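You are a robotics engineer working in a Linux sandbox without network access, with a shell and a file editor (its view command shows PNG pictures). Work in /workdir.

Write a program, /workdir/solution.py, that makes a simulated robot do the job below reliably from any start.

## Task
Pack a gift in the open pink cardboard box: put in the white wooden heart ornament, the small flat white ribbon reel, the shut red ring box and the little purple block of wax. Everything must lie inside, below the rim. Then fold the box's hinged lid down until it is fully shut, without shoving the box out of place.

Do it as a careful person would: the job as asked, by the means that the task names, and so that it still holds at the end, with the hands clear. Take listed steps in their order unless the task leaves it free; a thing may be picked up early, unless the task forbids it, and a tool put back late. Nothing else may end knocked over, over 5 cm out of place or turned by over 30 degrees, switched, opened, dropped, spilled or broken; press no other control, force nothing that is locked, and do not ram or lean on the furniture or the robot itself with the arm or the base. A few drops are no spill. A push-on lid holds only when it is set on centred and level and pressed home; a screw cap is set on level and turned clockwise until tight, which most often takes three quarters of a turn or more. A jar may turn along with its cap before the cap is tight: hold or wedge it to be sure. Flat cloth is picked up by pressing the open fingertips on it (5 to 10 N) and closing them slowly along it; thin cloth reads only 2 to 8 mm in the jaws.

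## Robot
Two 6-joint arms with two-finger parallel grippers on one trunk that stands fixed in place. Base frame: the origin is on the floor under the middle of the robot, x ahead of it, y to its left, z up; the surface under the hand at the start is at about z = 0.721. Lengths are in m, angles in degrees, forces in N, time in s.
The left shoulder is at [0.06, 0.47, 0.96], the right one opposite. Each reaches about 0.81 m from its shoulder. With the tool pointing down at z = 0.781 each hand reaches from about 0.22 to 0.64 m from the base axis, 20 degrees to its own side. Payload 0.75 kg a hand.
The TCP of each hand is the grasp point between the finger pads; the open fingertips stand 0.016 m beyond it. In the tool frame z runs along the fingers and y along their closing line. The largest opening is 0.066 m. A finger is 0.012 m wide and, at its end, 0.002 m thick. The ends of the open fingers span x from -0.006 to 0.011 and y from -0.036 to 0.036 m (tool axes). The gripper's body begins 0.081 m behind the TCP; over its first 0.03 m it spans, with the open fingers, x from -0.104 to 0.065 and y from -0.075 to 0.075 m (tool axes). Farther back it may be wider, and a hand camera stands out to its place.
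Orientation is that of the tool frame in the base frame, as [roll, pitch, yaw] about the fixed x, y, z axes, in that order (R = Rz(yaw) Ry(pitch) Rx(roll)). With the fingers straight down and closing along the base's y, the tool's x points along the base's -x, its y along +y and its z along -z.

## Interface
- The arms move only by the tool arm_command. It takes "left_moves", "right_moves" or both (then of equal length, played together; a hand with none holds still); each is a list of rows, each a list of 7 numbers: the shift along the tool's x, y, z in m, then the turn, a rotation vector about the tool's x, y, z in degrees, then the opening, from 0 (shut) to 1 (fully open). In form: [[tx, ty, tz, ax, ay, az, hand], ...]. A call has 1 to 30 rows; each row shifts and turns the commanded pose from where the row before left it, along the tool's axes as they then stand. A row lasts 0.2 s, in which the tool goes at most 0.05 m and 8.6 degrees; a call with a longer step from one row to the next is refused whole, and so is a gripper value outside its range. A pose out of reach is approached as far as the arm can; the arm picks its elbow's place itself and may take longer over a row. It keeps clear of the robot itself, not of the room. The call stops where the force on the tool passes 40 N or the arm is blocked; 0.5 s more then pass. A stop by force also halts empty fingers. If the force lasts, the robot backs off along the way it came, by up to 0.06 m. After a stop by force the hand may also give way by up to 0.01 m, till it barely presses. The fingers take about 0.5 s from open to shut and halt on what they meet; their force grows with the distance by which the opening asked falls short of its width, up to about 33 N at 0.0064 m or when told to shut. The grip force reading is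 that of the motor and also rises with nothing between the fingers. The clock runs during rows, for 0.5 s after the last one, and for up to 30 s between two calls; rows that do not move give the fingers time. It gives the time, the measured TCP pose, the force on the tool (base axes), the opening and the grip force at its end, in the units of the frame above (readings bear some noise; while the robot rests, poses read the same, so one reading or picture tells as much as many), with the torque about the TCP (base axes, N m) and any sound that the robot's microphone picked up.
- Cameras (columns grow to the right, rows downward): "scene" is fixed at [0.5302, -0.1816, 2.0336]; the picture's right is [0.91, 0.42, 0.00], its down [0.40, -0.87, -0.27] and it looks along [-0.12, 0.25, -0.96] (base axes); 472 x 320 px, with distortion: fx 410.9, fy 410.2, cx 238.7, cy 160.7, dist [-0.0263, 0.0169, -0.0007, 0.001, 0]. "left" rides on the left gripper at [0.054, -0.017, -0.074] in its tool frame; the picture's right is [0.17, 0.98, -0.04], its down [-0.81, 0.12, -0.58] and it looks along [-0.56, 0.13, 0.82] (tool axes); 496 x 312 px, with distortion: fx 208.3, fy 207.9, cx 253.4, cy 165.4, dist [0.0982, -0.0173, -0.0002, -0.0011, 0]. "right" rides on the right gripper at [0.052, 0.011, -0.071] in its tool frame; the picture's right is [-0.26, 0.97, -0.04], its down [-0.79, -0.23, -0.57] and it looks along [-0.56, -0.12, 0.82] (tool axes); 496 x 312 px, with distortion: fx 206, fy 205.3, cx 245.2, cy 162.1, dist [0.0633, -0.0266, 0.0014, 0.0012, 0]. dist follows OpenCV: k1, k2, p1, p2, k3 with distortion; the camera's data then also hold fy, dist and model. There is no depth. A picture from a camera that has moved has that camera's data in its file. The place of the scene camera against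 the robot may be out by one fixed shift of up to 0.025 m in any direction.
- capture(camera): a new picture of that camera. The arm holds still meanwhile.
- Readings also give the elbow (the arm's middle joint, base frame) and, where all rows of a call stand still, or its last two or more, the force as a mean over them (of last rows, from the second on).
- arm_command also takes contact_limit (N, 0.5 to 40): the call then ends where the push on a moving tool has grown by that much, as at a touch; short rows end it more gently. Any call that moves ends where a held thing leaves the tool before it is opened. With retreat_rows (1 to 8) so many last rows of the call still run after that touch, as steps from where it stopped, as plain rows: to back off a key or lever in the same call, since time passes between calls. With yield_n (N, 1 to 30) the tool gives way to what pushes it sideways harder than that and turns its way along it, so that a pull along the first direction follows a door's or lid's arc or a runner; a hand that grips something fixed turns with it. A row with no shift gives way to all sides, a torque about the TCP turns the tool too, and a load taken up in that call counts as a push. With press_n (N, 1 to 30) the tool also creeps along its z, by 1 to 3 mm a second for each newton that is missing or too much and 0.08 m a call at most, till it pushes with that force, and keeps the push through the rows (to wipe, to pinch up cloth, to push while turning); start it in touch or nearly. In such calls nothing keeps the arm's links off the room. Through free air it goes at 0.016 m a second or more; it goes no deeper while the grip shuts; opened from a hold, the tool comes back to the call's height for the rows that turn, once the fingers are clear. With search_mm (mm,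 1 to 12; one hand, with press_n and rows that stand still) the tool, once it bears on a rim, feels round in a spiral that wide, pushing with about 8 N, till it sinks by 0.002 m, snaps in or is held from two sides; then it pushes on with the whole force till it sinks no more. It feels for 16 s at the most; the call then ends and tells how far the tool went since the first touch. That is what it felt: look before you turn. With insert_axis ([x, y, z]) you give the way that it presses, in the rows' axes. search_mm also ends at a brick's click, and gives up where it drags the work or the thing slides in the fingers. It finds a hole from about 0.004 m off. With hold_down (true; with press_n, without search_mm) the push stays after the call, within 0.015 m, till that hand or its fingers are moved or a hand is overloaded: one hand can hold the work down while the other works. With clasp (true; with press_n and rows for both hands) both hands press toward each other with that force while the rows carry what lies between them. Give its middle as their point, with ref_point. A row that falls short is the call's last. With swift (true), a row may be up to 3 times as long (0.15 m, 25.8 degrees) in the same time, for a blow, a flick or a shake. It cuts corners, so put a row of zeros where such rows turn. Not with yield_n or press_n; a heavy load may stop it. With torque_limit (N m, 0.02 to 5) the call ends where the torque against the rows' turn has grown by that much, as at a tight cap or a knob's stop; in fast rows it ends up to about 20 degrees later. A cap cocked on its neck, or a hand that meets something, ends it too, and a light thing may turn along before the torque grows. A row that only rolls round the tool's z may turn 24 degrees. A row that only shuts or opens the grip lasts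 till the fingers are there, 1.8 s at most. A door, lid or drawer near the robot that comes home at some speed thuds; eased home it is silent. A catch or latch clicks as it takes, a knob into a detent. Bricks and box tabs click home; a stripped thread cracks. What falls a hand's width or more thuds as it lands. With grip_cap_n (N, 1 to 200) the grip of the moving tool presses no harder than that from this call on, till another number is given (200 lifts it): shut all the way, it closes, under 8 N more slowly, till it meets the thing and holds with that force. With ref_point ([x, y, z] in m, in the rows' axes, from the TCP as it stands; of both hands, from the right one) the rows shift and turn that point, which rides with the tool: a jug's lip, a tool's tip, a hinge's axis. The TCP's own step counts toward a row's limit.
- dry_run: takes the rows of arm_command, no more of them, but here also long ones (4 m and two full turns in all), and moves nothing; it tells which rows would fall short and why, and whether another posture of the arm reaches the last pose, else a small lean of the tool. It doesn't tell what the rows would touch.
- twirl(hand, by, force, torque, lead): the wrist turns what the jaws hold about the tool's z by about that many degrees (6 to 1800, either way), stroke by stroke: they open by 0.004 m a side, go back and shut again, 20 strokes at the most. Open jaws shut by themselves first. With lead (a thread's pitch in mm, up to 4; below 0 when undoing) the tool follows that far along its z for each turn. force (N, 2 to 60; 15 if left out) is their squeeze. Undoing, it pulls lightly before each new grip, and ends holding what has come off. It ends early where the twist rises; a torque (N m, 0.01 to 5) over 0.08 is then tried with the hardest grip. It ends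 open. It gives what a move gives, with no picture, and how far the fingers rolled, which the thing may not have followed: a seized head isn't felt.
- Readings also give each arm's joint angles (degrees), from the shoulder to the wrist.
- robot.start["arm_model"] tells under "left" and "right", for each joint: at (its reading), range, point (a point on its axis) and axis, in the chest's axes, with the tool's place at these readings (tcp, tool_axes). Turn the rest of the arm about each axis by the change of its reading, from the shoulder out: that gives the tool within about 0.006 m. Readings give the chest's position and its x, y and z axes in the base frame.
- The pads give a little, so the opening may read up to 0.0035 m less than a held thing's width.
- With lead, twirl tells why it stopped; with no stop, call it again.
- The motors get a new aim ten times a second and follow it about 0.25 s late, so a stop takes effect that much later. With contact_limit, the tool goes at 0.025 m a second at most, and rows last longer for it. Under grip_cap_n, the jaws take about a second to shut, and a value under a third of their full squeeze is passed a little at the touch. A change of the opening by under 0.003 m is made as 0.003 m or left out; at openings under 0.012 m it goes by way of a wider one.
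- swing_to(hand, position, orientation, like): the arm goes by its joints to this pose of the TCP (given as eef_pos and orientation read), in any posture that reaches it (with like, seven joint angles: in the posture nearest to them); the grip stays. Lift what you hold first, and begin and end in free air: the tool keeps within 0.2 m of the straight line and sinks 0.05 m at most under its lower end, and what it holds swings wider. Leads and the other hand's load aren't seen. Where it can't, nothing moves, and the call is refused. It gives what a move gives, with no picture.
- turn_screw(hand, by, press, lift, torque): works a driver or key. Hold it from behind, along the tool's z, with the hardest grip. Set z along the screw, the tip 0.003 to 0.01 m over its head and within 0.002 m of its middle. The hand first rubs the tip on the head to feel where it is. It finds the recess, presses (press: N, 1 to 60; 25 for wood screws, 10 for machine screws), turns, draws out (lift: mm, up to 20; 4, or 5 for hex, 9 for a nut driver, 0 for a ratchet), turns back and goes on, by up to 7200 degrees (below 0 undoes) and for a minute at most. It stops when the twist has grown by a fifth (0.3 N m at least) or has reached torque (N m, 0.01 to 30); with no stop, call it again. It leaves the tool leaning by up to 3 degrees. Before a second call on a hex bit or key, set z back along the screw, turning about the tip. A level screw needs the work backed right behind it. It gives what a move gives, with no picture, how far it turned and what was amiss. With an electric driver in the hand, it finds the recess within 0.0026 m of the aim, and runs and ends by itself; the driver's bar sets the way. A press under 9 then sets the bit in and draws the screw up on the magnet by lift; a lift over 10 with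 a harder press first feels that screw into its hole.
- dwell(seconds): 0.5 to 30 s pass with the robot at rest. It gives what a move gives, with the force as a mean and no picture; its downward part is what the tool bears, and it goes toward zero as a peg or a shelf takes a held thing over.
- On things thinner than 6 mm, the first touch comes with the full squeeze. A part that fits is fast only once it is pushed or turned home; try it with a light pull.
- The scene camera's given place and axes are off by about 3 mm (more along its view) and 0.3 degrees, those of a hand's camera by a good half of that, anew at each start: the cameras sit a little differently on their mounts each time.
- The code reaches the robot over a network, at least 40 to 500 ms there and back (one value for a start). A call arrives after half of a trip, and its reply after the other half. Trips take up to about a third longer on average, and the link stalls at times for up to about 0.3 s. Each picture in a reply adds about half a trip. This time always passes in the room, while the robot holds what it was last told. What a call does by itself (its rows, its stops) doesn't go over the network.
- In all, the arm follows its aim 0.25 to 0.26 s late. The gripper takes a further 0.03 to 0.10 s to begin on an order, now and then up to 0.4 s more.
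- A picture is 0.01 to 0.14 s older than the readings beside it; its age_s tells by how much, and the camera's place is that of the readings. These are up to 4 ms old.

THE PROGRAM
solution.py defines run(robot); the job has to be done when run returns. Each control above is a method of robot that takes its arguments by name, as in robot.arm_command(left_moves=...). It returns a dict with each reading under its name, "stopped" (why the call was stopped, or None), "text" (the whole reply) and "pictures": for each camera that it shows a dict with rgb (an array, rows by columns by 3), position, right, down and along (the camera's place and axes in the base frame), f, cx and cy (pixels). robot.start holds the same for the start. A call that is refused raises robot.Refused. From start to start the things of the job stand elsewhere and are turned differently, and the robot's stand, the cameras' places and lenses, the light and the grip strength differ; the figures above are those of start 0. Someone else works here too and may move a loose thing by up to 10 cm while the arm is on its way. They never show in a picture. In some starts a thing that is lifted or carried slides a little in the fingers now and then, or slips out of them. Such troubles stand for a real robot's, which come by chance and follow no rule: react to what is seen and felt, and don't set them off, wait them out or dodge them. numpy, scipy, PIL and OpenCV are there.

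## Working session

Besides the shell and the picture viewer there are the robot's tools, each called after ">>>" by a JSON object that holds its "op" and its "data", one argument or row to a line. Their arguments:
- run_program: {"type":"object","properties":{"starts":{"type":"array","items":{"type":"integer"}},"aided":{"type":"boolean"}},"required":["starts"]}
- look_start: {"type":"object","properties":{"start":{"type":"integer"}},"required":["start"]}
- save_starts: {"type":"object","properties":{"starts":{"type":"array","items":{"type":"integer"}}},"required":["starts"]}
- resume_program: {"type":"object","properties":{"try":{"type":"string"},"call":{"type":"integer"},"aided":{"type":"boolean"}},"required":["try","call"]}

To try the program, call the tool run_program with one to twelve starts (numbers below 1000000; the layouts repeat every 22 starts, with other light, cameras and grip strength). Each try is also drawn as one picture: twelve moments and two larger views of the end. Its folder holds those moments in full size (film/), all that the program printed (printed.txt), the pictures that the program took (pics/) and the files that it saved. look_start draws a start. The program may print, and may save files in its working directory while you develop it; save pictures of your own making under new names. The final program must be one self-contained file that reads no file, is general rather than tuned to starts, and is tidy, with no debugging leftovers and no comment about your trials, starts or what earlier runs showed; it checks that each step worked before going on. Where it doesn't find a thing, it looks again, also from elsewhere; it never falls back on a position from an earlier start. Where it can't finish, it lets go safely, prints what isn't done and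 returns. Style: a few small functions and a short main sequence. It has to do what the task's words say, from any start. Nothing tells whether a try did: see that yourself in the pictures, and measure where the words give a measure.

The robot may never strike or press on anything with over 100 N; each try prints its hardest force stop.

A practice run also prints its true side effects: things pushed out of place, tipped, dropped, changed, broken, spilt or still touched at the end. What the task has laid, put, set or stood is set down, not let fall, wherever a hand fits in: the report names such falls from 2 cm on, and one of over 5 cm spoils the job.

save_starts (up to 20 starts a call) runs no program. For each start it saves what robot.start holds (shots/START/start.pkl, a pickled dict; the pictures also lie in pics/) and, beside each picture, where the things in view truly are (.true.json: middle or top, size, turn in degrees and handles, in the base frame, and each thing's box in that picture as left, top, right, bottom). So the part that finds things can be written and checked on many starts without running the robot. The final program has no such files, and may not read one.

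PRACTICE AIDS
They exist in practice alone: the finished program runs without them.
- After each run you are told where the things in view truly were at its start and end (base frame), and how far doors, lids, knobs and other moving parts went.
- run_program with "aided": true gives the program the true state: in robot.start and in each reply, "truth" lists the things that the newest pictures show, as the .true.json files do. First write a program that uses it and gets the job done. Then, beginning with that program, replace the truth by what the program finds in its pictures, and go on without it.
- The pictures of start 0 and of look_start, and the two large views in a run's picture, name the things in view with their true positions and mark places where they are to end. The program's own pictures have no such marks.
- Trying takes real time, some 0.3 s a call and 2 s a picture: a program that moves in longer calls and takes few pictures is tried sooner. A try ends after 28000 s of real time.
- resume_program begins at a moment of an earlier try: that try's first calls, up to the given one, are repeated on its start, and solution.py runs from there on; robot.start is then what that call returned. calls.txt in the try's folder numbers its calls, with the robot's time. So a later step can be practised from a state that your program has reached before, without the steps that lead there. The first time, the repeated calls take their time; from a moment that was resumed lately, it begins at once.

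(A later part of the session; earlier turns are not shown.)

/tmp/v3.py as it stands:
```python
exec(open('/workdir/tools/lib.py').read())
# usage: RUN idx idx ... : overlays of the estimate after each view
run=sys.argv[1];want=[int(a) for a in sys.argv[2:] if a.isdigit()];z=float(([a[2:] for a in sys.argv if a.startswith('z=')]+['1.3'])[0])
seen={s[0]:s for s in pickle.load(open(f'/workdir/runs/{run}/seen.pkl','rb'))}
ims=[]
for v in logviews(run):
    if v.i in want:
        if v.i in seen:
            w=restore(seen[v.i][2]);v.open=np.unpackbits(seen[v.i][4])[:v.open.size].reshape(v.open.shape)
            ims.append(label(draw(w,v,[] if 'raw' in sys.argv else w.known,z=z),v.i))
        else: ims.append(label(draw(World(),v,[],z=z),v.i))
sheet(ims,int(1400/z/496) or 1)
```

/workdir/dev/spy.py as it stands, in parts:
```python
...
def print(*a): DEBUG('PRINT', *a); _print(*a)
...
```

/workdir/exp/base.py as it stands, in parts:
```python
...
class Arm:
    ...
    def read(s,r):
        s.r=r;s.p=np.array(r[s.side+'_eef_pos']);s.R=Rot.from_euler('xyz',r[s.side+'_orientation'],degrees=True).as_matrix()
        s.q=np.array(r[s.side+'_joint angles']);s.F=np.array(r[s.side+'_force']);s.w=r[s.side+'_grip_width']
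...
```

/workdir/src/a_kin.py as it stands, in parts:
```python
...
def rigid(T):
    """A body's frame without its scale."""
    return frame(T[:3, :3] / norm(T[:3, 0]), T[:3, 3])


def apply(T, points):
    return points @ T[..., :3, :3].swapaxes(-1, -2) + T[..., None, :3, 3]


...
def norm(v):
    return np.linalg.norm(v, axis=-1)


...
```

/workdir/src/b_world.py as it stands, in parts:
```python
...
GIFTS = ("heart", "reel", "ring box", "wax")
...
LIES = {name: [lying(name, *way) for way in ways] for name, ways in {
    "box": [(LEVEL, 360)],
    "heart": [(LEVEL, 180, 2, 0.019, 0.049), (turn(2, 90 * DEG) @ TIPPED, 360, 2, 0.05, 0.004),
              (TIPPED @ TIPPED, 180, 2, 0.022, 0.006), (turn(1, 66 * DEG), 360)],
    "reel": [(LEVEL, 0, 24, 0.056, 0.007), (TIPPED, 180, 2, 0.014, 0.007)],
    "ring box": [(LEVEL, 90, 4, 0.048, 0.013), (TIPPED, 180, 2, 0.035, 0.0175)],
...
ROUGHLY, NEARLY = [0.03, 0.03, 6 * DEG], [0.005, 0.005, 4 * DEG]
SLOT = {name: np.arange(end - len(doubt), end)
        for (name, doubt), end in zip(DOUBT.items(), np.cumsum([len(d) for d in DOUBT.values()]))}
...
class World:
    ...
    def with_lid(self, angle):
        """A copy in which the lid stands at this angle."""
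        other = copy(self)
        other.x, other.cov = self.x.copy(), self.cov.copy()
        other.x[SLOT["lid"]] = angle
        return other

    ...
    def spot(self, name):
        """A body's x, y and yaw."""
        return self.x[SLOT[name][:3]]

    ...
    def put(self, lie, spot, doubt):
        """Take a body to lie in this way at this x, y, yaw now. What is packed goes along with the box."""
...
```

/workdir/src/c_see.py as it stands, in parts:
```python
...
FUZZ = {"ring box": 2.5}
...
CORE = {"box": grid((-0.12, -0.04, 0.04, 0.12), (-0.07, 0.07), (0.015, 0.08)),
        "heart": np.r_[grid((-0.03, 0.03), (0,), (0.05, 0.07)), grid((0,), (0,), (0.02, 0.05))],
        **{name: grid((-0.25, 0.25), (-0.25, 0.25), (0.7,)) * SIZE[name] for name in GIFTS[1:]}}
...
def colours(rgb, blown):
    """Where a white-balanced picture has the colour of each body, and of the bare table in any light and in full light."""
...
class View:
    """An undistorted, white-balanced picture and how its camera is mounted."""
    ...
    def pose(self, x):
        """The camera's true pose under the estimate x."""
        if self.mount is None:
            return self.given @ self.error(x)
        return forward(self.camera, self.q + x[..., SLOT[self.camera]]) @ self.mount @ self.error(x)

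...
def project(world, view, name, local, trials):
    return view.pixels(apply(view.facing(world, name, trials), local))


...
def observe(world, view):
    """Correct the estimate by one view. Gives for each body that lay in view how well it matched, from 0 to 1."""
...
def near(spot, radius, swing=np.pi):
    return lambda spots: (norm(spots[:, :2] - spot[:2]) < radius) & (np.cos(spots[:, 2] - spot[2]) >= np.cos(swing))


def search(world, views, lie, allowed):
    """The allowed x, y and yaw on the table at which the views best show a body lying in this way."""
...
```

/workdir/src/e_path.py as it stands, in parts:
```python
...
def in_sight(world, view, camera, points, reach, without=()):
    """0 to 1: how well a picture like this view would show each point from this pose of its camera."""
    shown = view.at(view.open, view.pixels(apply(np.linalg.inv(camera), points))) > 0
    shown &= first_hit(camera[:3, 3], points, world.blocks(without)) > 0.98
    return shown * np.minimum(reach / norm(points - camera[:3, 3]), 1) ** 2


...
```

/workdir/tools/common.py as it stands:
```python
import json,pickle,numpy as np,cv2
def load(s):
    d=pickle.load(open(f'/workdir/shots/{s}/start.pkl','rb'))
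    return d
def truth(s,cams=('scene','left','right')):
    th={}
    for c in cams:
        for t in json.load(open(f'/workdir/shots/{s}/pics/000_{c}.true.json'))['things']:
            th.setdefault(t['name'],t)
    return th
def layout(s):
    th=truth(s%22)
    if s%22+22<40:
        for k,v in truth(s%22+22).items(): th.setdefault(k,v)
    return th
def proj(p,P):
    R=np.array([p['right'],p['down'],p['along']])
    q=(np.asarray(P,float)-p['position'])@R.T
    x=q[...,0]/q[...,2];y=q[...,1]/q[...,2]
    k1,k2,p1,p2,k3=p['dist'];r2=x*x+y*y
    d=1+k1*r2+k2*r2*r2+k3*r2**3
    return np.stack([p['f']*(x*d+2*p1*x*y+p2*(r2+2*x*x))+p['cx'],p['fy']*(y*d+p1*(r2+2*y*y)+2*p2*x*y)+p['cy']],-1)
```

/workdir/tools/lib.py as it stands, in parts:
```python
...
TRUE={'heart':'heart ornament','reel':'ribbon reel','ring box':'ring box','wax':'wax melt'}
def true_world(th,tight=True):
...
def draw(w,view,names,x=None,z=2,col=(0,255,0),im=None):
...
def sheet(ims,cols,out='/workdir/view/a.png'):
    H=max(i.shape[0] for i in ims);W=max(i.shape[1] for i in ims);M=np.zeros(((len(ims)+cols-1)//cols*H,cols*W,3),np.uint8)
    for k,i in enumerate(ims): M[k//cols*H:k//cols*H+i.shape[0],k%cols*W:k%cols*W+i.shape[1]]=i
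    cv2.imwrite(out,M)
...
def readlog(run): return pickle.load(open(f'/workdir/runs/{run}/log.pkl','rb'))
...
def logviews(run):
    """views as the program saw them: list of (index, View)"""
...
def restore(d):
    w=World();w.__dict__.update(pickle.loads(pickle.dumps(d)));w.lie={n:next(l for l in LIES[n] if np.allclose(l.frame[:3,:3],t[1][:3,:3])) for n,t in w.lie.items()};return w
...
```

>>> {"op": "run_program", "data": {
  "starts": [14,19,45,55,59,64],
  "aided": true
}}

```text
start 14: the program ran to its end; ended at 592 s after 223 calls; force stops 0; side effects: none; picture: runs/022_start14/film.png
truly, at the start (base frame, m): heart ornament middle [0.403, -0.208, 0.763], turned -142.0 degrees; shoe box middle [0.445, 0.147, 0.77], turned -163.0 degrees; ribbon reel middle [0.335, -0.058, 0.729], turned -149.0 degrees; ring box middle [0.29, 0.052, 0.732], turned 159.0 degrees; wax melt middle [0.267, 0.142, 0.729], turned 56.0 degrees; shoe box lid middle [0.498, -0.031, 0.964], turned to 105.0 degrees (shut 0.0, open 105.0); punch lever middle [0.359, -0.391, 0.92], turned to -0.0 degrees (shut 0.0, open 35.0); punch ram middle [0.355, -0.342, 0.81], slid to -0.0 (shut 0.0, open 0.016); leather punch press middle [0.358, -0.38, 0.783], turned 5.0 degrees; label printer lid middle [0.475, -0.272, 0.792], turned to -0.0 degrees (shut 0.0, open 105.0)
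truly, at the end (base frame, m): shoe box middle [0.446, 0.144, 0.77], turned -163.0 degrees; shoe box lid middle [0.444, 0.151, 0.819], turned to -0.0 degrees (shut 0.0, open 105.0); punch lever middle [0.359, -0.391, 0.92], turned to -0.0 degrees (shut 0.0, open 35.0); punch ram middle [0.355, -0.342, 0.81], slid to -0.0 (shut 0.0, open 0.016)
truly, parts that move: shoe box lid turns from 0 (shut) to 105 (open) degrees: 105 at the start, -0 to 105 on the way, -0 at the end; punch lever turns from 0 (shut) to 35 (open) degrees: -0 at the start, -0 to -0 on the way, -0 at the end; punch ram slides from 0 (shut) to 16 (open) mm: -0 at the start, -0 to -0 on the way, -0 at the end; label printer lid turns from 0 (shut) to 105 (open) degrees: -0 at the start, -0 to -0 on the way, -0 at the end; ring box lid turns from 0 (shut) to 105 (open) degrees: -0 at the start, -0 to -0 on the way, -0 at the end; counting money box lid turns from 0 (shut) to 105 (open) degrees: -0 at the start, -0 to -0 on the way, -0 at the end; bobble remover power slides from 0 (shut) to 14 (open) mm: -0 at the start, -0 to -0 on the way, -0 at the end; cordless clothes steamer power slides from 0 (shut) to 14 (open) mm: 0 at the start, 0 to 0 on the way, 0 at the end
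Trouble: the wax is not where it was

start 19: the program ran to its end; ended at 494 s after 194 calls; force stops 0; side effects: none; picture: runs/022_start19/film.png
truly, at the start (base frame, m): heart ornament middle [0.313, -0.206, 0.766], turned 82.0 degrees; shoe box middle [0.583, -0.049, 0.772], turned 4.0 degrees; ribbon reel middle [0.328, -0.037, 0.731], turned -72.0 degrees; ring box middle [0.313, 0.078, 0.734], turned -17.0 degrees; wax melt middle [0.366, -0.097, 0.731], turned 90.0 degrees; shoe box lid middle [0.569, 0.125, 0.969], turned to 100.6 degrees (shut 0.0, open 105.0); punch lever middle [0.317, -0.438, 0.922], turned to -0.0 degrees (shut 0.0, open 35.0); punch ram middle [0.319, -0.39, 0.812], slid to -0.0 (shut 0.0, open 0.016); label printer lid middle [0.447, -0.358, 0.794], turned to -0.0 degrees (shut 0.0, open 105.0); leather punch press middle [0.317, -0.427, 0.785], turned -3.0 degrees; label printer middle [0.447, -0.384, 0.755], turned -1.0 degrees
truly, at the end (base frame, m): heart ornament middle [0.584, 0.014, 0.77], turned -160.0 degrees; shoe box middle [0.584, -0.048, 0.772], turned 5.0 degrees; ribbon reel middle [0.624, -0.046, 0.735], turned -176.0 degrees; wax melt middle [0.566, -0.11, 0.735], turned -175.0 degrees; shoe box lid middle [0.584, -0.055, 0.821], turned to -0.0 degrees (shut 0.0, open 105.0); punch lever middle [0.317, -0.438, 0.922], turned to -0.0 degrees (shut 0.0, open 35.0); punch ram middle [0.319, -0.39, 0.812], slid to -0.0 (shut 0.0, open 0.016)
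truly, parts that move: shoe box lid turns from 0 (shut) to 105 (open) degrees: 100.6 at the start, -0 to 100.6 on the way, -0 at the end; punch lever turns from 0 (shut) to 35 (open) degrees: -0 at the start, -0 to -0 on the way, -0 at the end; punch ram slides from 0 (shut) to 16 (open) mm: -0 at the start, -0 to -0 on the way, -0 at the end; label printer lid turns from 0 (shut) to 105 (open) degrees: -0 at the start, -0 to -0 on the way, -0 at the end; ring box lid turns from 0 (shut) to 105 (open) degrees: -0 at the start, -0 to -0 on the way, -0 at the end; counting money box lid turns from 0 (shut) to 105 (open) degrees: -0 at the start, -0 to -0 on the way, -0 at the end; bobble remover power slides from 0 (shut) to 14 (open) mm: -0 at the start, -0 to -0 on the way, -0 at the end; counting money box clear button slides from 0 (shut) to 3 (open) mm: -0 at the start, -0 to -0 on the way, -0 at the end

start 45: the program ran to its end; ended at 1176 s after 467 calls; force stops 0; side effects: none; picture: runs/022_start45/film.png
truly, at the start (base frame, m): heart ornament middle [0.675, -0.159, 0.761], turned -116.0 degrees; shoe box middle [0.651, 0.133, 0.767], turned 152.0 degrees; ribbon reel middle [0.609, -0.132, 0.727], turned 39.0 degrees; ring box middle [0.472, -0.031, 0.73], turned -174.0 degrees; wax melt middle [0.433, 0.155, 0.727], turned -154.0 degrees; shoe box lid middle [0.564, -0.031, 0.962], turned to 105.0 degrees (shut 0.0, open 105.0)
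truly, at the end (base frame, m): shoe box middle [0.652, 0.132, 0.767], turned 152.0 degrees; shoe box lid middle [0.655, 0.138, 0.816], turned to -0.0 degrees (shut 0.0, open 105.0)
truly, parts that move: shoe box lid turns from 0 (shut) to 105 (open) degrees: 105 at the start, -0 to 105 on the way, -0 at the end; ring box lid turns from 0 (shut) to 105 (open) degrees: -0 at the start, -0 to -0 on the way, -0 at the end; punch lever turns from 0 (shut) to 35 (open) degrees: -0 at the start, -0 to -0 on the way, -0 at the end; punch ram slides from 0 (shut) to 16 (open) mm: -0 at the start, -0 to -0 on the way, -0 at the end; label printer lid turns from 0 (shut) to 105 (open) degrees: -0 at the start, -0 to -0 on the way, -0 at the end; counting money box lid turns from 0 (shut) to 105 (open) degrees: -0 at the start, -0 to -0 on the way, -0 at the end; left armrest turns from 0 (shut) to 90 (open) degrees: -0 at the start, -0 to -0 on the way, -0 at the end; bobble remover power slides from 0 (shut) to 14 (open) mm: 0 at the start, 0 to 0 on the way, 0 at the end
Trouble: the wax does not get down to its place
Trouble: the wax does not get down to its place
Trouble: the wax does not get down to its place

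start 55: the program ran to its end; ended at 598 s after 274 calls; force stops 0; side effects: none; picture: runs/022_start55/film.png
truly, at the start (base frame, m): heart ornament middle [0.639, -0.206, 0.768], turned -41.0 degrees; shoe box middle [0.624, 0.09, 0.774], turned 160.0 degrees; ribbon reel middle [0.413, 0.056, 0.734], turned 47.0 degrees; ring box middle [0.448, -0.078, 0.737], turned 116.0 degrees; wax melt middle [0.577, -0.227, 0.734], turned -178.0 degrees; shoe box lid middle [0.561, -0.077, 0.971], turned to 102.4 degrees (shut 0.0, open 105.0)
truly, at the end (base frame, m): shoe box middle [0.623, 0.091, 0.774], turned 160.0 degrees; shoe box lid middle [0.626, 0.097, 0.823], turned to -0.0 degrees (shut 0.0, open 105.0)
truly, parts that move: shoe box lid turns from 0 (shut) to 105 (open) degrees: 102.4 at the start, -0 to 102.4 on the way, -0 at the end; ring box lid turns from 0 (shut) to 105 (open) degrees: -0 at the start, -0 to -0 on the way, -0 at the end; punch lever turns from 0 (shut) to 35 (open) degrees: -0 at the start, -0 to -0 on the way, -0 at the end; punch ram slides from 0 (shut) to 16 (open) mm: -0 at the start, -0 to -0 on the way, -0 at the end; label printer lid turns from 0 (shut) to 105 (open) degrees: -0 at the start, -0 to -0 on the way, -0 at the end; counting money box lid turns from 0 (shut) to 105 (open) degrees: -0 at the start, -0 to -0 on the way, -0 at the end; label printer print button slides from 0 (shut) to 3 (open) mm: -0 at the start, -0 to -0 on the way, -0 at the end; left armrest turns from 0 (shut) to 90 (open) degrees: -0 at the start, -0 to -0 on the way, -0 at the end

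start 59: the program ran to its end; ended at 457 s after 195 calls; force stops 0; side effects: none; picture: runs/022_start59/film.png
truly, at the start (base frame, m): heart ornament middle [0.424, -0.272, 0.753], turned -171.0 degrees; shoe box middle [0.61, -0.064, 0.76], turned 18.0 degrees; ribbon reel middle [0.373, -0.183, 0.719], turned -101.0 degrees; ring box middle [0.364, -0.091, 0.722], turned 63.0 degrees; wax melt middle [0.357, 0.058, 0.719], turned -178.0 degrees; shoe box lid middle [0.554, 0.105, 0.956], turned to 102.2 degrees (shut 0.0, open 105.0)
truly, at the end (base frame, m): heart ornament middle [0.584, -0.025, 0.757], turned -160.0 degrees; shoe box middle [0.612, -0.063, 0.76], turned 19.0 degrees; ribbon reel middle [0.61, -0.116, 0.723], turned 124.0 degrees; wax melt middle [0.656, -0.15, 0.723], turned 94.0 degrees; shoe box lid middle [0.615, -0.07, 0.809], turned to -0.0 degrees (shut 0.0, open 105.0); punch lever middle [0.349, -0.501, 0.91], turned to -0.0 degrees (shut 0.0, open 35.0); punch ram middle [0.353, -0.453, 0.8], slid to -0.0 (shut 0.0, open 0.016)
truly, parts that move: shoe box lid turns from 0 (shut) to 105 (open) degrees: 102.2 at the start, -0 to 102.2 on the way, -0 at the end; punch lever turns from 0 (shut) to 35 (open) degrees: -0 at the start, -0 to -0 on the way, -0 at the end; punch ram slides from 0 (shut) to 16 (open) mm: -0 at the start, -0 to -0 on the way, -0 at the end; ring box lid turns from 0 (shut) to 105 (open) degrees: -0 at the start, -0 to -0 on the way, -0 at the end; label printer lid turns from 0 (shut) to 105 (open) degrees: -0 at the start, -0 to -0 on the way, -0 at the end; label printer print button slides from 0 (shut) to 3 (open) mm: -0 at the start, -0 to -0 on the way, -0 at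 the end; counting money box lid turns from 0 (shut) to 105 (open) degrees: -0 at the start, -0 to -0 on the way, -0 at the end; bobble remover power slides from 0 (shut) to 14 (open) mm: -0 at the start, -0 to -0 on the way, -0 at the end

start 64: the program ran to its end; ended at 467 s after 194 calls; force stops 0; side effects: none; picture: runs/022_start64/film.png
truly, at the start (base frame, m): heart ornament middle [0.328, -0.323, 0.758], turned 64.0 degrees; shoe box middle [0.572, 0.026, 0.764], turned -19.0 degrees; ribbon reel middle [0.344, -0.2, 0.723], turned 17.0 degrees; ring box middle [0.336, 0.09, 0.726], turned -21.0 degrees; wax melt middle [0.321, -0.052, 0.723], turned 52.0 degrees; shoe box lid middle [0.626, 0.183, 0.963], turned to 97.5 degrees (shut 0.0, open 105.0)
truly, at the end (base frame, m): shoe box middle [0.573, 0.027, 0.764], turned -19.0 degrees; shoe box lid middle [0.571, 0.02, 0.813], turned to -0.0 degrees (shut 0.0, open 105.0); punch lever middle [0.399, -0.516, 0.914], turned to -0.0 degrees (shut 0.0, open 35.0); punch ram middle [0.387, -0.469, 0.805], slid to -0.0 (shut 0.0, open 0.016)
truly, parts that move: shoe box lid turns from 0 (shut) to 105 (open) degrees: 97.5 at the start, -0 to 97.6 on the way, -0 at the end; punch lever turns from 0 (shut) to 35 (open) degrees: -0 at the start, -0 to -0 on the way, -0 at the end; punch ram slides from 0 (shut) to 16 (open) mm: -0 at the start, -0 to -0 on the way, -0 at the end; ring box lid turns from 0 (shut) to 105 (open) degrees: -0 at the start, -0 to 0.1 on the way, -0 at the end; label printer lid turns from 0 (shut) to 105 (open) degrees: -0 at the start, -0 to -0 on the way, -0 at the end; counting money box lid turns from 0 (shut) to 105 (open) degrees: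 -0 at the start, -0 to -0 on the way, -0 at the end; label printer print button slides from 0 (shut) to 3 (open) mm: -0 at the start, -0 to -0 on the way, -0 at the end; bobble remover power slides from 0 (shut) to 14 (open) mm: -0 at the start, -0 to -0 on the way, -0 at the end
```

```bash
cd /workdir && python3 tools/brief.py 022_ | cut -c1-260; grep -n -B22 -A3 "does not get down" runs/022_start45/notes.txt | grep -v -E "route|strayed" | cut -c1-140 | head -75
```

```text
022_start14 reel/l20(0.1,0.0) ring/l10(0.1,0.1) wax/l0(0.2,0.1) 
    [110] !!Trouble: the wax is not where it was hear/r30(0.4,0.5) wax/l10(0.2,0.1) g104 >105.7 g104 >103.5 Sr[114.5__7._] T89 T62 T8 T3 g3 >7.2 g6 >5.1 Sl[16.09_0._] T1. <215 ['click']>.. g0 >2.5 g0 >0.4 calls 223
022_start19 hear/r40(0.2,0.3) reel/r40(0.2,0.3) ring/r30(0.3,0.2) wax/r10(0.1,0.2) g99 >96.3 g99 >100.5 Sl[111.46__7._] T85 T59 T3 g6 >6.5 g3 >2.8 Sr[13.85_0._] T1.. <186 ['click']>.. g6 >5.1 g0 >-0.6 calls 194
022_start45 hear/r48(0.4,0.4) hear/l30(0.2,0.3) reel/r30(0.2,0.3) reel/l40(0.3,0.4) ring/r30(0.3,0.4) ring/l30(0.2,0.6) wax/l20(0.1,1.2) 
    [225] !!Trouble: the wax does not get down to its place wax/l20(0.1,1.2) 
    [286] !!Trouble: the wax does not get down to its place wax/l20(0.1,1.2) 
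    [348] !!Trouble: the wax does not get down to its place wax/l20(0.1,1.2) g105 >104.8 g105 >102.4 Sl[113.43__7._] T87 T61 T10 T3 g3 >4.4 g3 >4.0 Sl[14.97_0._].. T1. <459 ['click']>.. g0 >0.1 g0 >-0.5 calls 467
022_start55 hear/r20(0.5,0.5) hear/l30(0.2,0.3) reel/l20(0.1,0.7) ring/r30(0.2,0.3) ring/l48(0.3,0.4) wax/r10(0.2,0.3) wax/l30(0.2,0.5) g102 >102.4 g102 >102.3 Sr[113.31__7._] T87 T60 T4 g4.5 >5.5 g6 >3.8 Sl[14.84_0._] T2..... <266 ['click']> T0.. g0 >0.8 g0 >
022_start59 hear/r30(0.6,0.3) reel/r20(0.1,0.6) ring/r40(0.2,0.5) wax/r30(0.2,0.9) g102 >101.9 g102 >100.4 Sl[111.43__7._] T85 T59 T3 g4.5 >6.4 g4.5 >3.6 Sr[14.61_0._].... T1. <187 ['click']>.. g0 >-0.3 g0 >-0.4 calls 195
022_start64 hear/r30(0.2,0.4) reel/r20(0.1,1.0) ring/l10(0.1,0.5) wax/l40(0.2,0.4) g97.5 >97.6 g97.5 >97.4 Sl[108.45__7._] T83 T57 T3 g4.5 >5.4 g3 >3.4 Sr[14.37_0._] <186 ['click']> T1. g0 >1.0 g0 >-0.8 calls 194
176-[201] see l box:0.76 hear:0.57 reel:0.80 ring:0.22 fing:0.82 lid 105.3
178-[203] see l box:0.72 hear:0.64 reel:0.64 ring:0.16 fing:0.74 lid 105.3
179-[203] locate ring box [0.66 0.14 0.8 ] [2.2, 2.6]
180-[203] plan wax left 0.141 1.18 20
182-[207] see l box:0.71 lid:0.66 wax:0.75 fing:0.77 lid 105.3
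183-[210] see l box:0.63 wax:0.71 lid 105.3
184-[214] at grip [ 0.74 -0.84 -0.51]
185-[215] TRUE wax  434 153 727 -154 0
186-[215] grip wax 0.0234 12.1
187-[216] TRUE wax  433 158 850 -154 0
189-[218] TRUE wax  402 171 773 -17 9
190-[219] TRUE wax  632 178 873 128 1
191-[220] TRUE wax  653 186 870 137 1
192-[222] see l box:0.75 hear:0.72 reel:0.95 ring:0.47 lid 105.3
193-[223] TRUE wax  652 187 860 137 1
194-[224] TRUE wax  657 185 767 137 2
195-[225] TRUE wax  659 185 766 137 7
196-[225] lower 6.63 [ 6.82 -2.36 24.95] [-21.5, 11.1, 15.7]
197-[225] at place [ 6.82 -2.36 24.95] 0.0234
198:[225] PRINT Trouble: the wax does not get down to its place
199-[226] TRUE wax  648 188 863 136 4
201-[228] TRUE wax  461 264 806 3 5
--
236-[262] see r box:0.69 lid:0.61 hear:0.66 reel:0.83 ring:0.10 wax:0.74 fing:0.77 lid 104.8
237-[262] lid is at 105
238-[262] locate wax [0.5  0.22 0.8 ] [12.6, 6.9]
239-[262] plan wax left 0.132 1.2 20
242-[267] see l box:0.69 hear:0.50 reel:0.85 ring:0.07 wax:0.72 fing:0.75 lid 105.0
243-[270] see l box:0.63 wax:0.68 lid 105.0
244-[274] at grip [0.71 0.37 0.39]
245-[275] grip wax 0.0234 12.4
246-[276] TRUE wax  495 223 853 -135 1
248-[278] TRUE wax  468 258 802 4 3
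249-[279] TRUE wax  649 177 869 136 1
250-[281] see l box:0.75 hear:0.70 reel:0.95 ring:0.52 lid 105.0
251-[282] TRUE wax  648 176 862 136 1
252-[283] TRUE wax  645 178 861 135 1
253-[284] TRUE wax  646 177 863 135 1
254-[285] TRUE wax  653 172 767 136 2
255-[286] TRUE ring 657 144 734 134 1; wax  655 171 767 135 1
256-[286] lower 6.63 [ 9.03 -5.89 27.77] [-17.9, 8.4, 14.9]
257-[286] at place [ 9.03 -5.89 27.77] 0.0234
258:[286] PRINT Trouble: the wax does not get down to its place
259-[287] TRUE wax  640 181 855 135 5
261-[289] TRUE wax  429 226 790 0 9
--
297-[322] lid is at 105
298-[322] locate wax [0.44 0.14 1.01] [11.4, 3.4]
299-[322] plan wax left 0.101 1.19 20
302-[327] see l box:0.67 hear:0.65 ring:0.27 wax:0.76 fing:0.76 lid 105.0
303-[330] see l box:0.63 wax:0.71 lid 105.0
304-[336] at grip [ 0.88 -0.61 -0.43]
305-[337] TRUE wax  440 141 727 -121 0
306-[337] grip wax 0.0234 11.9
307-[338] TRUE wax  435 142 850 -122 0
309-[340] TRUE wax  460 251 801 13 8
310-[341] TRUE wax  651 189 868 137 1
311-[343] see l box:0.74 hear:0.73 reel:0.95 ring:0.48 lid 105.0
312-[344] TRUE wax  650 189 857 137 1
313-[345] TRUE wax  652 187 857 137 1
314-[346] TRUE wax  653 187 861 137 1
315-[347] TRUE wax  658 182 767 137 2
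316-[348] TRUE wax  659 182 767 137 4
317-[348] lower 6.63 [ 7.32 -4.69 25.63] [-1.6, 0.6, 15.7]
318-[348] at place [ 7.32 -4.69 25.63] 0.0234
319:[348] PRINT Trouble: the wax does not get down to its place
320-[349] TRUE wax  649 190 867 137 2
322-[351] TRUE wax  467 217 809 2 2
```

```bash
cd /workdir && export OMP_NUM_THREADS=1 && grep -E "ring" runs/022_start45/notes.txt | grep -E "^\[(1[5-9][0-9]|20[0-3]|4[0-9][0-9])\]" | grep -v -E "route|strayed" | cut -c1-120 | tail -32; python3 /tmp/v3.py 022_start45 199 201 203 222 z=1.35
```

```text
[185] TRUE ring 581 154 892 117 7
[186] TRUE ring 627 169 895 135 1
[189] TRUE ring 631 170 886 135 1
[190] TRUE ring 629 171 883 135 1
[191] TRUE ring 629 168 885 135 1
[192] TRUE ring 649 149 775 135 1
[193] TRUE ring 651 147 766 135 1
[194] TRUE ring 653 146 759 135 1
[195] TRUE ring 655 145 755 135 1
[196] TRUE ring 655 145 734 135 0
[199] see l box:0.75 wax:0.78 hear:0.68 ring:0.42 fing:0.76 lid 105.3
[201] see l box:0.76 hear:0.57 reel:0.80 ring:0.22 fing:0.82 lid 105.3
[203] see l box:0.72 hear:0.64 reel:0.64 ring:0.16 fing:0.74 lid 105.3
[203] locate ring box [0.66 0.14 0.8 ] [2.2, 2.6]
[406] see l box:0.74 hear:0.69 reel:0.95 ring:0.45 lid 105.0
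[409] TRUE ring 659 143 734 133 1; wax  658 185 765 137 17
[410] TRUE ring 658 141 734 133 0; wax  650 182 736 92 86
[413] see l box:0.73 reel:0.87 ring:0.06 wax:0.16 fing:0.74 lid 105.0
[415] see l box:0.74 reel:0.82 ring:0.15 wax:0.17 fing:0.70 lid 105.0
[417] see l box:0.77 hear:0.41 reel:0.78 ring:0.20 wax:0.29 fing:0.56 lid 105.0
[419] see l box:0.73 hear:0.73 reel:0.86 ring:0.20 wax:0.47 fing:0.77 lid 105.0
[421] see l box:0.75 reel:0.83 ring:0.08 fing:0.81 lid 105.0
[423] see l box:0.76 hear:0.62 reel:0.85 ring:0.18 wax:0.51 fing:0.63 lid 105.0
[425] see l box:0.77 hear:0.66 reel:0.83 ring:0.19 wax:0.55 fing:0.80 lid 105.0
[427] see l box:0.77 hear:0.73 reel:0.79 ring:0.15 wax:0.50 fing:0.82 lid 105.0
[427] locate ring box [0.66 0.14 0.83] [2.2, 1.2]
[429] see l box:0.76 hear:0.71 reel:0.81 wax:0.48 ring:0.42 fing:0.83 lid 105.0
[431] see l box:0.74 hear:0.61 reel:0.87 wax:0.52 ring:0.48 fing:0.67 lid 105.0
[433] see l box:0.76 hear:0.63 reel:0.80 wax:0.46 ring:0.45 fing:0.81 lid 105.0
[435] see s box:0.78 lid:0.51 hear:0.91 reel:0.96 ring:0.61 wax:0.54 lid 104.8
[437] see l box:0.77 lid:0.79 hear:0.70 reel:0.77 ring:0.48 wax:0.50 fing:0.72 lid 104.7
[437] see l box:0.77 lid:0.79 hear:0.70 reel:0.77 ring:0.49 wax:0.50 fing:0.72 lid 102.4
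```

View /workdir/view/a.png

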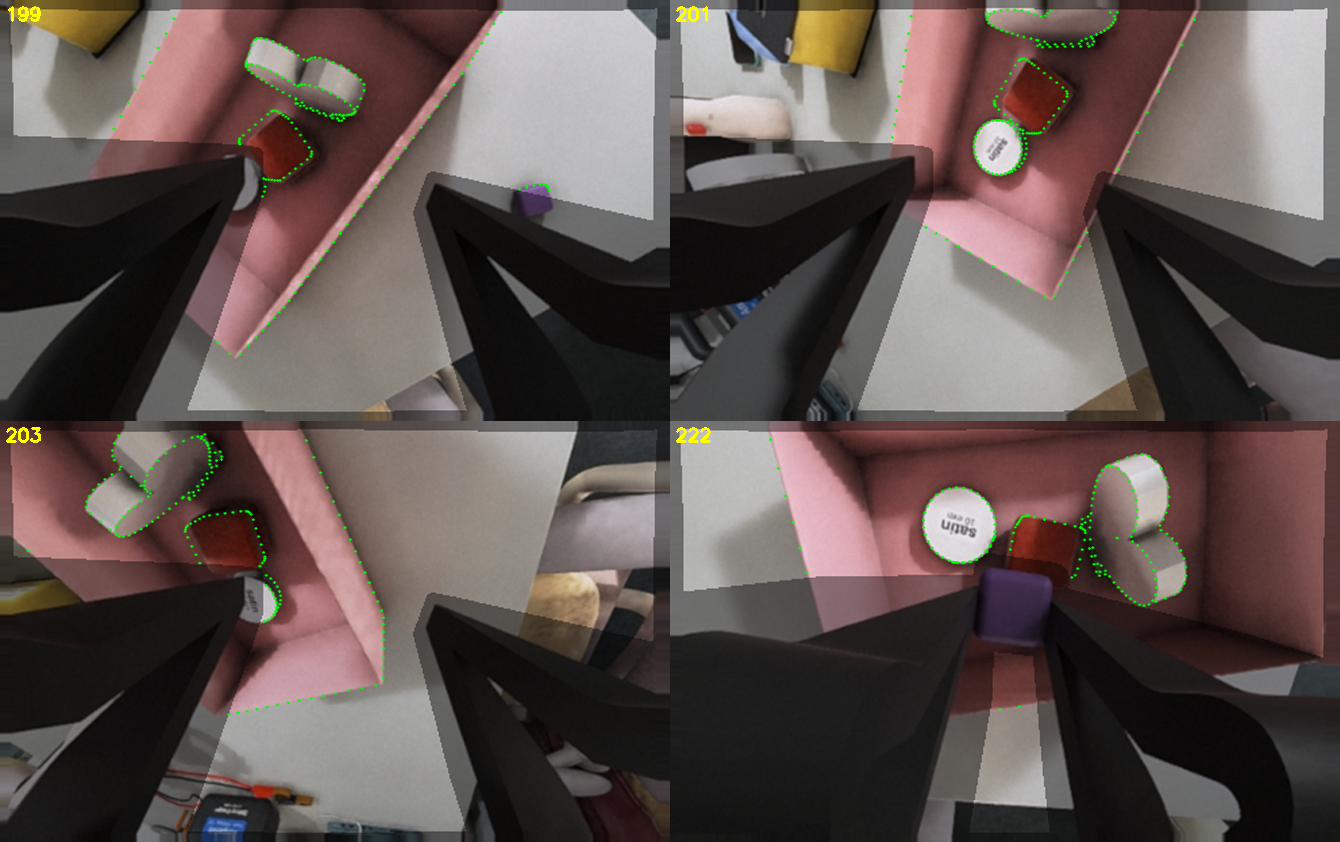

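```bash
cd /workdir && export OMP_NUM_THREADS=1 && cat > /tmp/t50.py <<'E'
# collect hand views of packed / table gifts with true spots (in the program's frame)
exec(open('/workdir/tools/lib.py').read())
runs=[r.split('/')[-1] for r in sorted(glob.glob('/workdir/runs/01[6-9]_*')+glob.glob('/workdir/runs/02[1-9]_*')) if '019_start14' not in r and '018_start14' not in r]
os.makedirs('/tmp/inbox',exist_ok=True)
for run in runs:
    if os.path.exists(f'/tmp/inbox/{run}.pkl'): continue
    seen={}
    for s in pickle.load(open(f'/workdir/runs/{run}/seen.pkl','rb')): seen.setdefault(s[0],s)
    log=readlog(run);T={};L={}
    for i,(n,k,r) in enumerate(log):
        T={**T,**{t['name']:t for t in r.get('truth',[])}};L[i]=T
    if 'shoe box' not in T: continue
    out=[]
    for v in logviews(run):
        if v.i not in seen or not v.wide or len(seen[v.i][2]['packed'])<4 or L[v.i]['shoe box lid']['now']<90: continue
        w=restore(seen[v.i][2]);tw=true_world(L[v.i]);M=rigid(w.pose('box'))@np.linalg.inv(tw.pose('box'));v.fitted=v.pose(w.x)
        tr={n:(np.r_[apply(M,np.r_[tw.spot(n)[:2],tw.table][None])[0,:2],tw.spot(n)[2]+w.spot('box')[2]-tw.spot('box')[2]],L[v.i][TRUE[n]]['tilt']) for n in GIFTS}
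        v.colours=None;out.append((v.__dict__,seen[v.i][2],tr))
    if out: pickle.dump(out[-9:],open(f'/tmp/inbox/{run}.pkl','wb'))
    print(run,len(out),end='; ',flush=True)
E
timeout 570 python3 /tmp/t50.py; du -sh /tmp/inbox
```

```text
016_start0 0; 016_start1 10; 016_start11 12; 016_start15 3; 016_start2 12; 016_start8 14; 017_start0 12; 017_start15 12; 017_start16 9; 017_start20 0; 017_start6 0; 017_start9 12; 018_start10 8; 018_start12 8; 018_start4 11; 018_start5 8; 018_start7 8; 019_start13 12; 019_start17 12; 019_start18 10; 019_start3 0; 019_start4 8; 021_start14 10; 021_start19 12; 021_start21 13; 021_start28 13; 021_start34 9; 021_start36 7; 022_start14 6; 022_start19 12; 022_start45 12; 022_start55 14; 022_start59 12; 022_start64 12; 497M	/tmp/inbox
```

```bash
cd /workdir && export OMP_NUM_THREADS=1 && cat > /tmp/t51.py <<'E'
exec(open('/workdir/tools/lib.py').read())
name=sys.argv[1].replace('_',' ')
L=lambda x,c:np.log(np.maximum(x,0)+c)
VAR={'ring box':{'now':(lambda x:x@np.float32((1,-.8,-.8))/.08,2.5),
'logrg':(lambda x:L(x,.1)@np.float32((1,-.5,-.5))/.15,2.5),
'logrg1.5':(lambda x:L(x,.1)@np.float32((1,-.5,-.5))/.15,1.5),
'log.5':(lambda x:L(x,.1)@np.float32((.5,-.5,-.5))/.12,2.5),
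'log.5_1.5':(lambda x:L(x,.1)@np.float32((.5,-.5,-.5))/.12,1.5),
'log.7':(lambda x:L(x,.15)@np.float32((.7,-.5,-.5))/.1,2),
'lin.5':(lambda x:x@np.float32((.5,-.8,-.8))/.06,2.5),
'lin.3':(lambda x:x@np.float32((.3,-.8,-.8))/.06,2),
},'wax':{'now':(lambda x:x@np.float32((-.3,-.9,1))/.07,0),
'l1':(lambda x:x@np.float32((-.6,-.6,1))/.05,0),
'l2':(lambda x:x@np.float32((-1,-.3,1))/.07,0),
'log':(lambda x:L(x,.15)@np.float32((-.7,-.5,1))/.1,0)}}[name]
old=View.slope
def slope(s,n,blur):
    if n!=name: return old(s,n,blur)
    if (n,blur) not in s.slopes: s.slopes[n,blur]=cv2.GaussianBlur(np.dstack(np.gradient(F(s.rgb))[::-1])*np.float32(np.hypot(blur,1)*2.5),(0,0),blur)
    return s.slopes[n,blur]
View.slope=slope
keys=sys.argv[2:];R={k:[] for k in keys}
for f in sorted(glob.glob('/tmp/inbox/*.pkl')):
    if '021_start14' in f: continue
    V=[]
    for d,w,tr in pickle.load(open(f,'rb')):
        v=View.__new__(View);v.__dict__.update(d);v.colours=colours(v.rgb,v.rgb>9);v.w=restore(w);v.tr=tr
        v.sight=in_sight(v.w,v,v.fitted,apply(v.w.pose(name),CORE[name]),.27,[name]).mean();V.append(v)
    V=sorted(V,key=lambda v:-v.sight)[:3];spot,tilt=V[0].tr[name]
    if tilt>5: continue
    for k in keys:
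        F,FUZZ[name]=VAR[k];M=[]
        for v in V:
            v.slopes={};w=v.w.with_lid(v.w.lid);w.put(LIES[name][0],spot+(.002,-.002,.03),NEARLY);fit=v.fitted;M.append(observe(w,v).get(name,0));v.fitted=fit;M.append(norm((w.spot(name)-spot)[:2])*1e3)
        w=V[0].w;a,b=[search(w,V,l,near(spot,.05)) for l in LIES[name]]
        R[k].append((a.score,a.score-.85*b.score,norm((a.spot-spot)[:2])*1e3 if a.spot is not None else 99,np.mean(M[::2]),np.mean(M[1::2])))
for k in keys:
    r=np.array(R[k]);print(k,len(r),'score',np.percentile(r[:,0],(0,10,50)),'margin',np.percentile(r[:,1],(0,10,50)),'err',np.percentile(r[:,2],(50,90,100)),'match',np.percentile(r[:,3],(0,10,50)),'oerr',np.percentile(r[:,4],(50,90,100)))
E
(timeout 570 python3 /tmp/t51.py ring_box now logrg logrg1.5 log.5 > /tmp/o0 2>&1 & timeout 570 python3 /tmp/t51.py ring_box log.5_1.5 log.7 lin.5 lin.3 > /tmp/o1 2>&1; wait); cat /tmp/o0 /tmp/o1 | cut -c1-230
```

```text
now 29 score [1.88 3.89 5.84] margin [0.48 1.13 2.88] err [ 1.88  6.64 17.14] match [0.37 0.44 0.56] oerr [2.64 6.65 9.28]
logrg 29 score [2.5  3.92 5.81] margin [1.01 2.02 2.92] err [ 1.79  3.88 16.25] match [0.41 0.45 0.55] oerr [ 2.42  6.06 11.4 ]
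logrg1.5 29 score [2.26 3.13 4.86] margin [0.82 1.77 3.03] err [ 1.53  3.31 15.41] match [0.38 0.43 0.55] oerr [2.4  6.56 9.07]
log.5 29 score [1.69 2.35 4.62] margin [0.96 1.41 2.72] err [ 1.4  13.69 17.43] match [0.43 0.49 0.61] oerr [ 2.13  7.75 13.37]
log.5_1.5 29 score [1.17 2.44 3.77] margin [0.58 1.   2.7 ] err [ 1.3   4.71 14.66] match [0.42 0.49 0.62] oerr [ 2.08  6.06 10.01]
log.7 29 score [2.06 3.42 5.38] margin [0.8  1.51 3.2 ] err [ 1.41  9.13 17.65] match [0.43 0.5  0.61] oerr [2.12 6.13 9.89]
lin.5 29 score [1.31 2.88 4.96] margin [0.1  1.41 2.76] err [ 1.39 12.97 17.22] match [0.45 0.48 0.6 ] oerr [ 1.69  7.33 14.2 ]
lin.3 29 score [1.2  1.94 3.86] margin [-0.07  0.87  2.55] err [ 1.58 12.97 16.88] match [0.44 0.47 0.58] oerr [1.58 7.56 9.54]
```

```bash
cd /workdir && export OMP_NUM_THREADS=1 && cat > /tmp/t52.py <<'E'
exec(open('/workdir/tools/lib.py').read())
name='ring box';ims=[]
for f in sorted(glob.glob('/tmp/inbox/*.pkl')):
    if '021_start14' in f: continue
    V=[]
    for d,w,tr in pickle.load(open(f,'rb')):
        v=View.__new__(View);v.__dict__.update(d);v.colours=colours(v.rgb,v.rgb>9);v.w=restore(w);v.tr=tr
        v.sight=in_sight(v.w,v,v.fitted,apply(v.w.pose(name),CORE[name]),.27,[name]).mean();V.append(v)
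    V=sorted(V,key=lambda v:-v.sight)[:3];spot,tilt=V[0].tr[name]
    if tilt>5: continue
    w=V[0].w;a=search(w,V,LIES[name][0],near(spot,.05));e=norm((a.spot-spot)[:2])*1e3
    if e>5 or a.score<3.5:
        print(f[11:],round(e),round(a.score,1),'program err',norm((w.spot(name)-spot)[:2]).round(4))
        for v in V[:2]:
            t=w.with_lid(w.lid);t.put(LIES[name][0],spot,NEARLY);t.x[SLOT[v.camera]]=v.w.x[SLOT[v.camera]];u=(project(t,v,name,CORE[name],t.x).mean(0)*3).astype(int);u=np.maximum(u,150)
            for k in(0,1):
                keep=v.rgb
                if k: g=np.log(np.maximum(v.rgb,0)+.1)@np.float32((1,-.5,-.5));v.rgb=np.dstack([g]*3)*1.2
                else: v.rgb=v.rgb*1.7
                im=draw(t,v,[name]*k,z=3);v.rgb=keep;ims.append(im[u[1]-150:u[1]+150,u[0]-150:u[0]+150])
sheet(ims,4)
E
python3 /tmp/t52.py
```

```text
016_start1.pkl 9 6.2 program err 0.0171
018_start4.pkl 1 3.2 program err 0.0017
019_start4.pkl 6 5.7 program err 0.0055
021_start19.pkl 16 6.5 program err 0.0028
022_start19.pkl 16 2.0 program err 0.0021
022_start45.pkl 1 2.3 program err 0.0016
```

View /workdir/view/a.png

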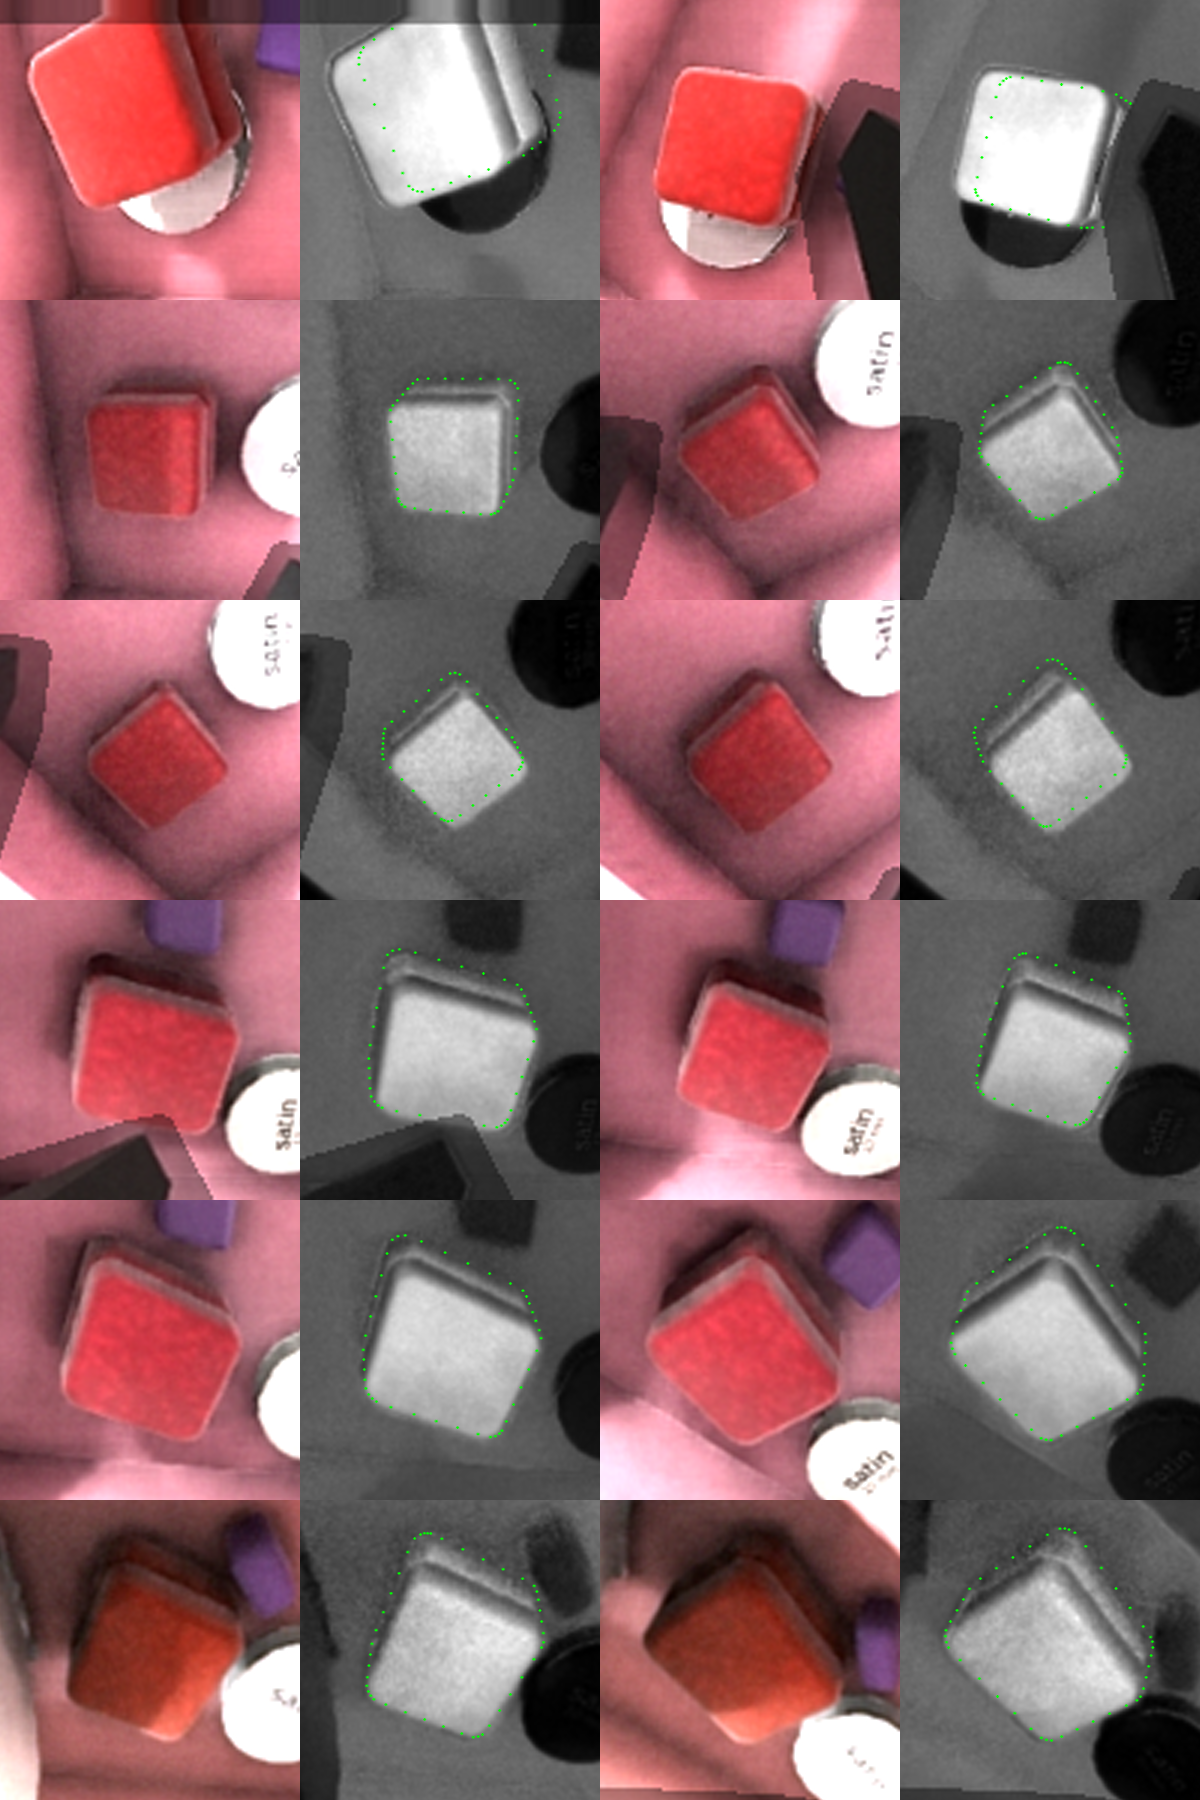

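```bash
cd /workdir && export OMP_NUM_THREADS=1 && sed -i "s/^old=View.slope/P=float(os.environ.get('P',0))\nif P: SOLIDS[name].append(rounded(np.array([P,P,.0005]),.005,0)+(0,0,.0352));EDGES[name]=edges_of(SOLIDS[name],.008)\nold=View.slope/; s/if '021_start14' in f: continue/if '021_start14' in f or '016_start1.' in f: continue/" /tmp/t51.py
(P=0.042 timeout 570 python3 /tmp/t51.py ring_box now logrg logrg1.5 > /tmp/o0 2>&1 & P=0.045 timeout 570 python3 /tmp/t51.py ring_box now logrg logrg1.5 > /tmp/o1 2>&1; wait); cat /tmp/o0 /tmp/o1 | cut -c1-230
```

```text
now 28 score [2.5  3.94 6.63] margin [-0.68  2.07  3.15] err [ 1.36  2.95 16.34] match [0.4  0.43 0.47] oerr [2.43 3.39 5.72]
logrg 28 score [3.17 4.26 6.33] margin [1.62 1.81 2.96] err [1.76 3.1  3.98] match [0.41 0.43 0.47] oerr [2.31 3.42 5.6 ]
logrg1.5 28 score [2.6  2.91 4.72] margin [0.51 1.41 2.69] err [1.79 2.86 5.16] match [0.4  0.43 0.47] oerr [2.31 3.41 5.58]
now 28 score [ 5.83  7.39 10.71] margin [3.11 4.88 7.46] err [1.05 1.61 3.7 ] match [0.48 0.51 0.59] oerr [1.03 2.5  4.11]
logrg 28 score [ 6.2   7.18 10.8 ] margin [4.23 4.89 7.8 ] err [0.91 2.27 3.81] match [0.49 0.51 0.57] oerr [1.   2.12 3.97]
logrg1.5 28 score [3.45 5.06 7.7 ] margin [2.85 4.05 6.7 ] err [1.07 1.75 3.81] match [0.49 0.51 0.57] oerr [1.   2.14 3.99]
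```

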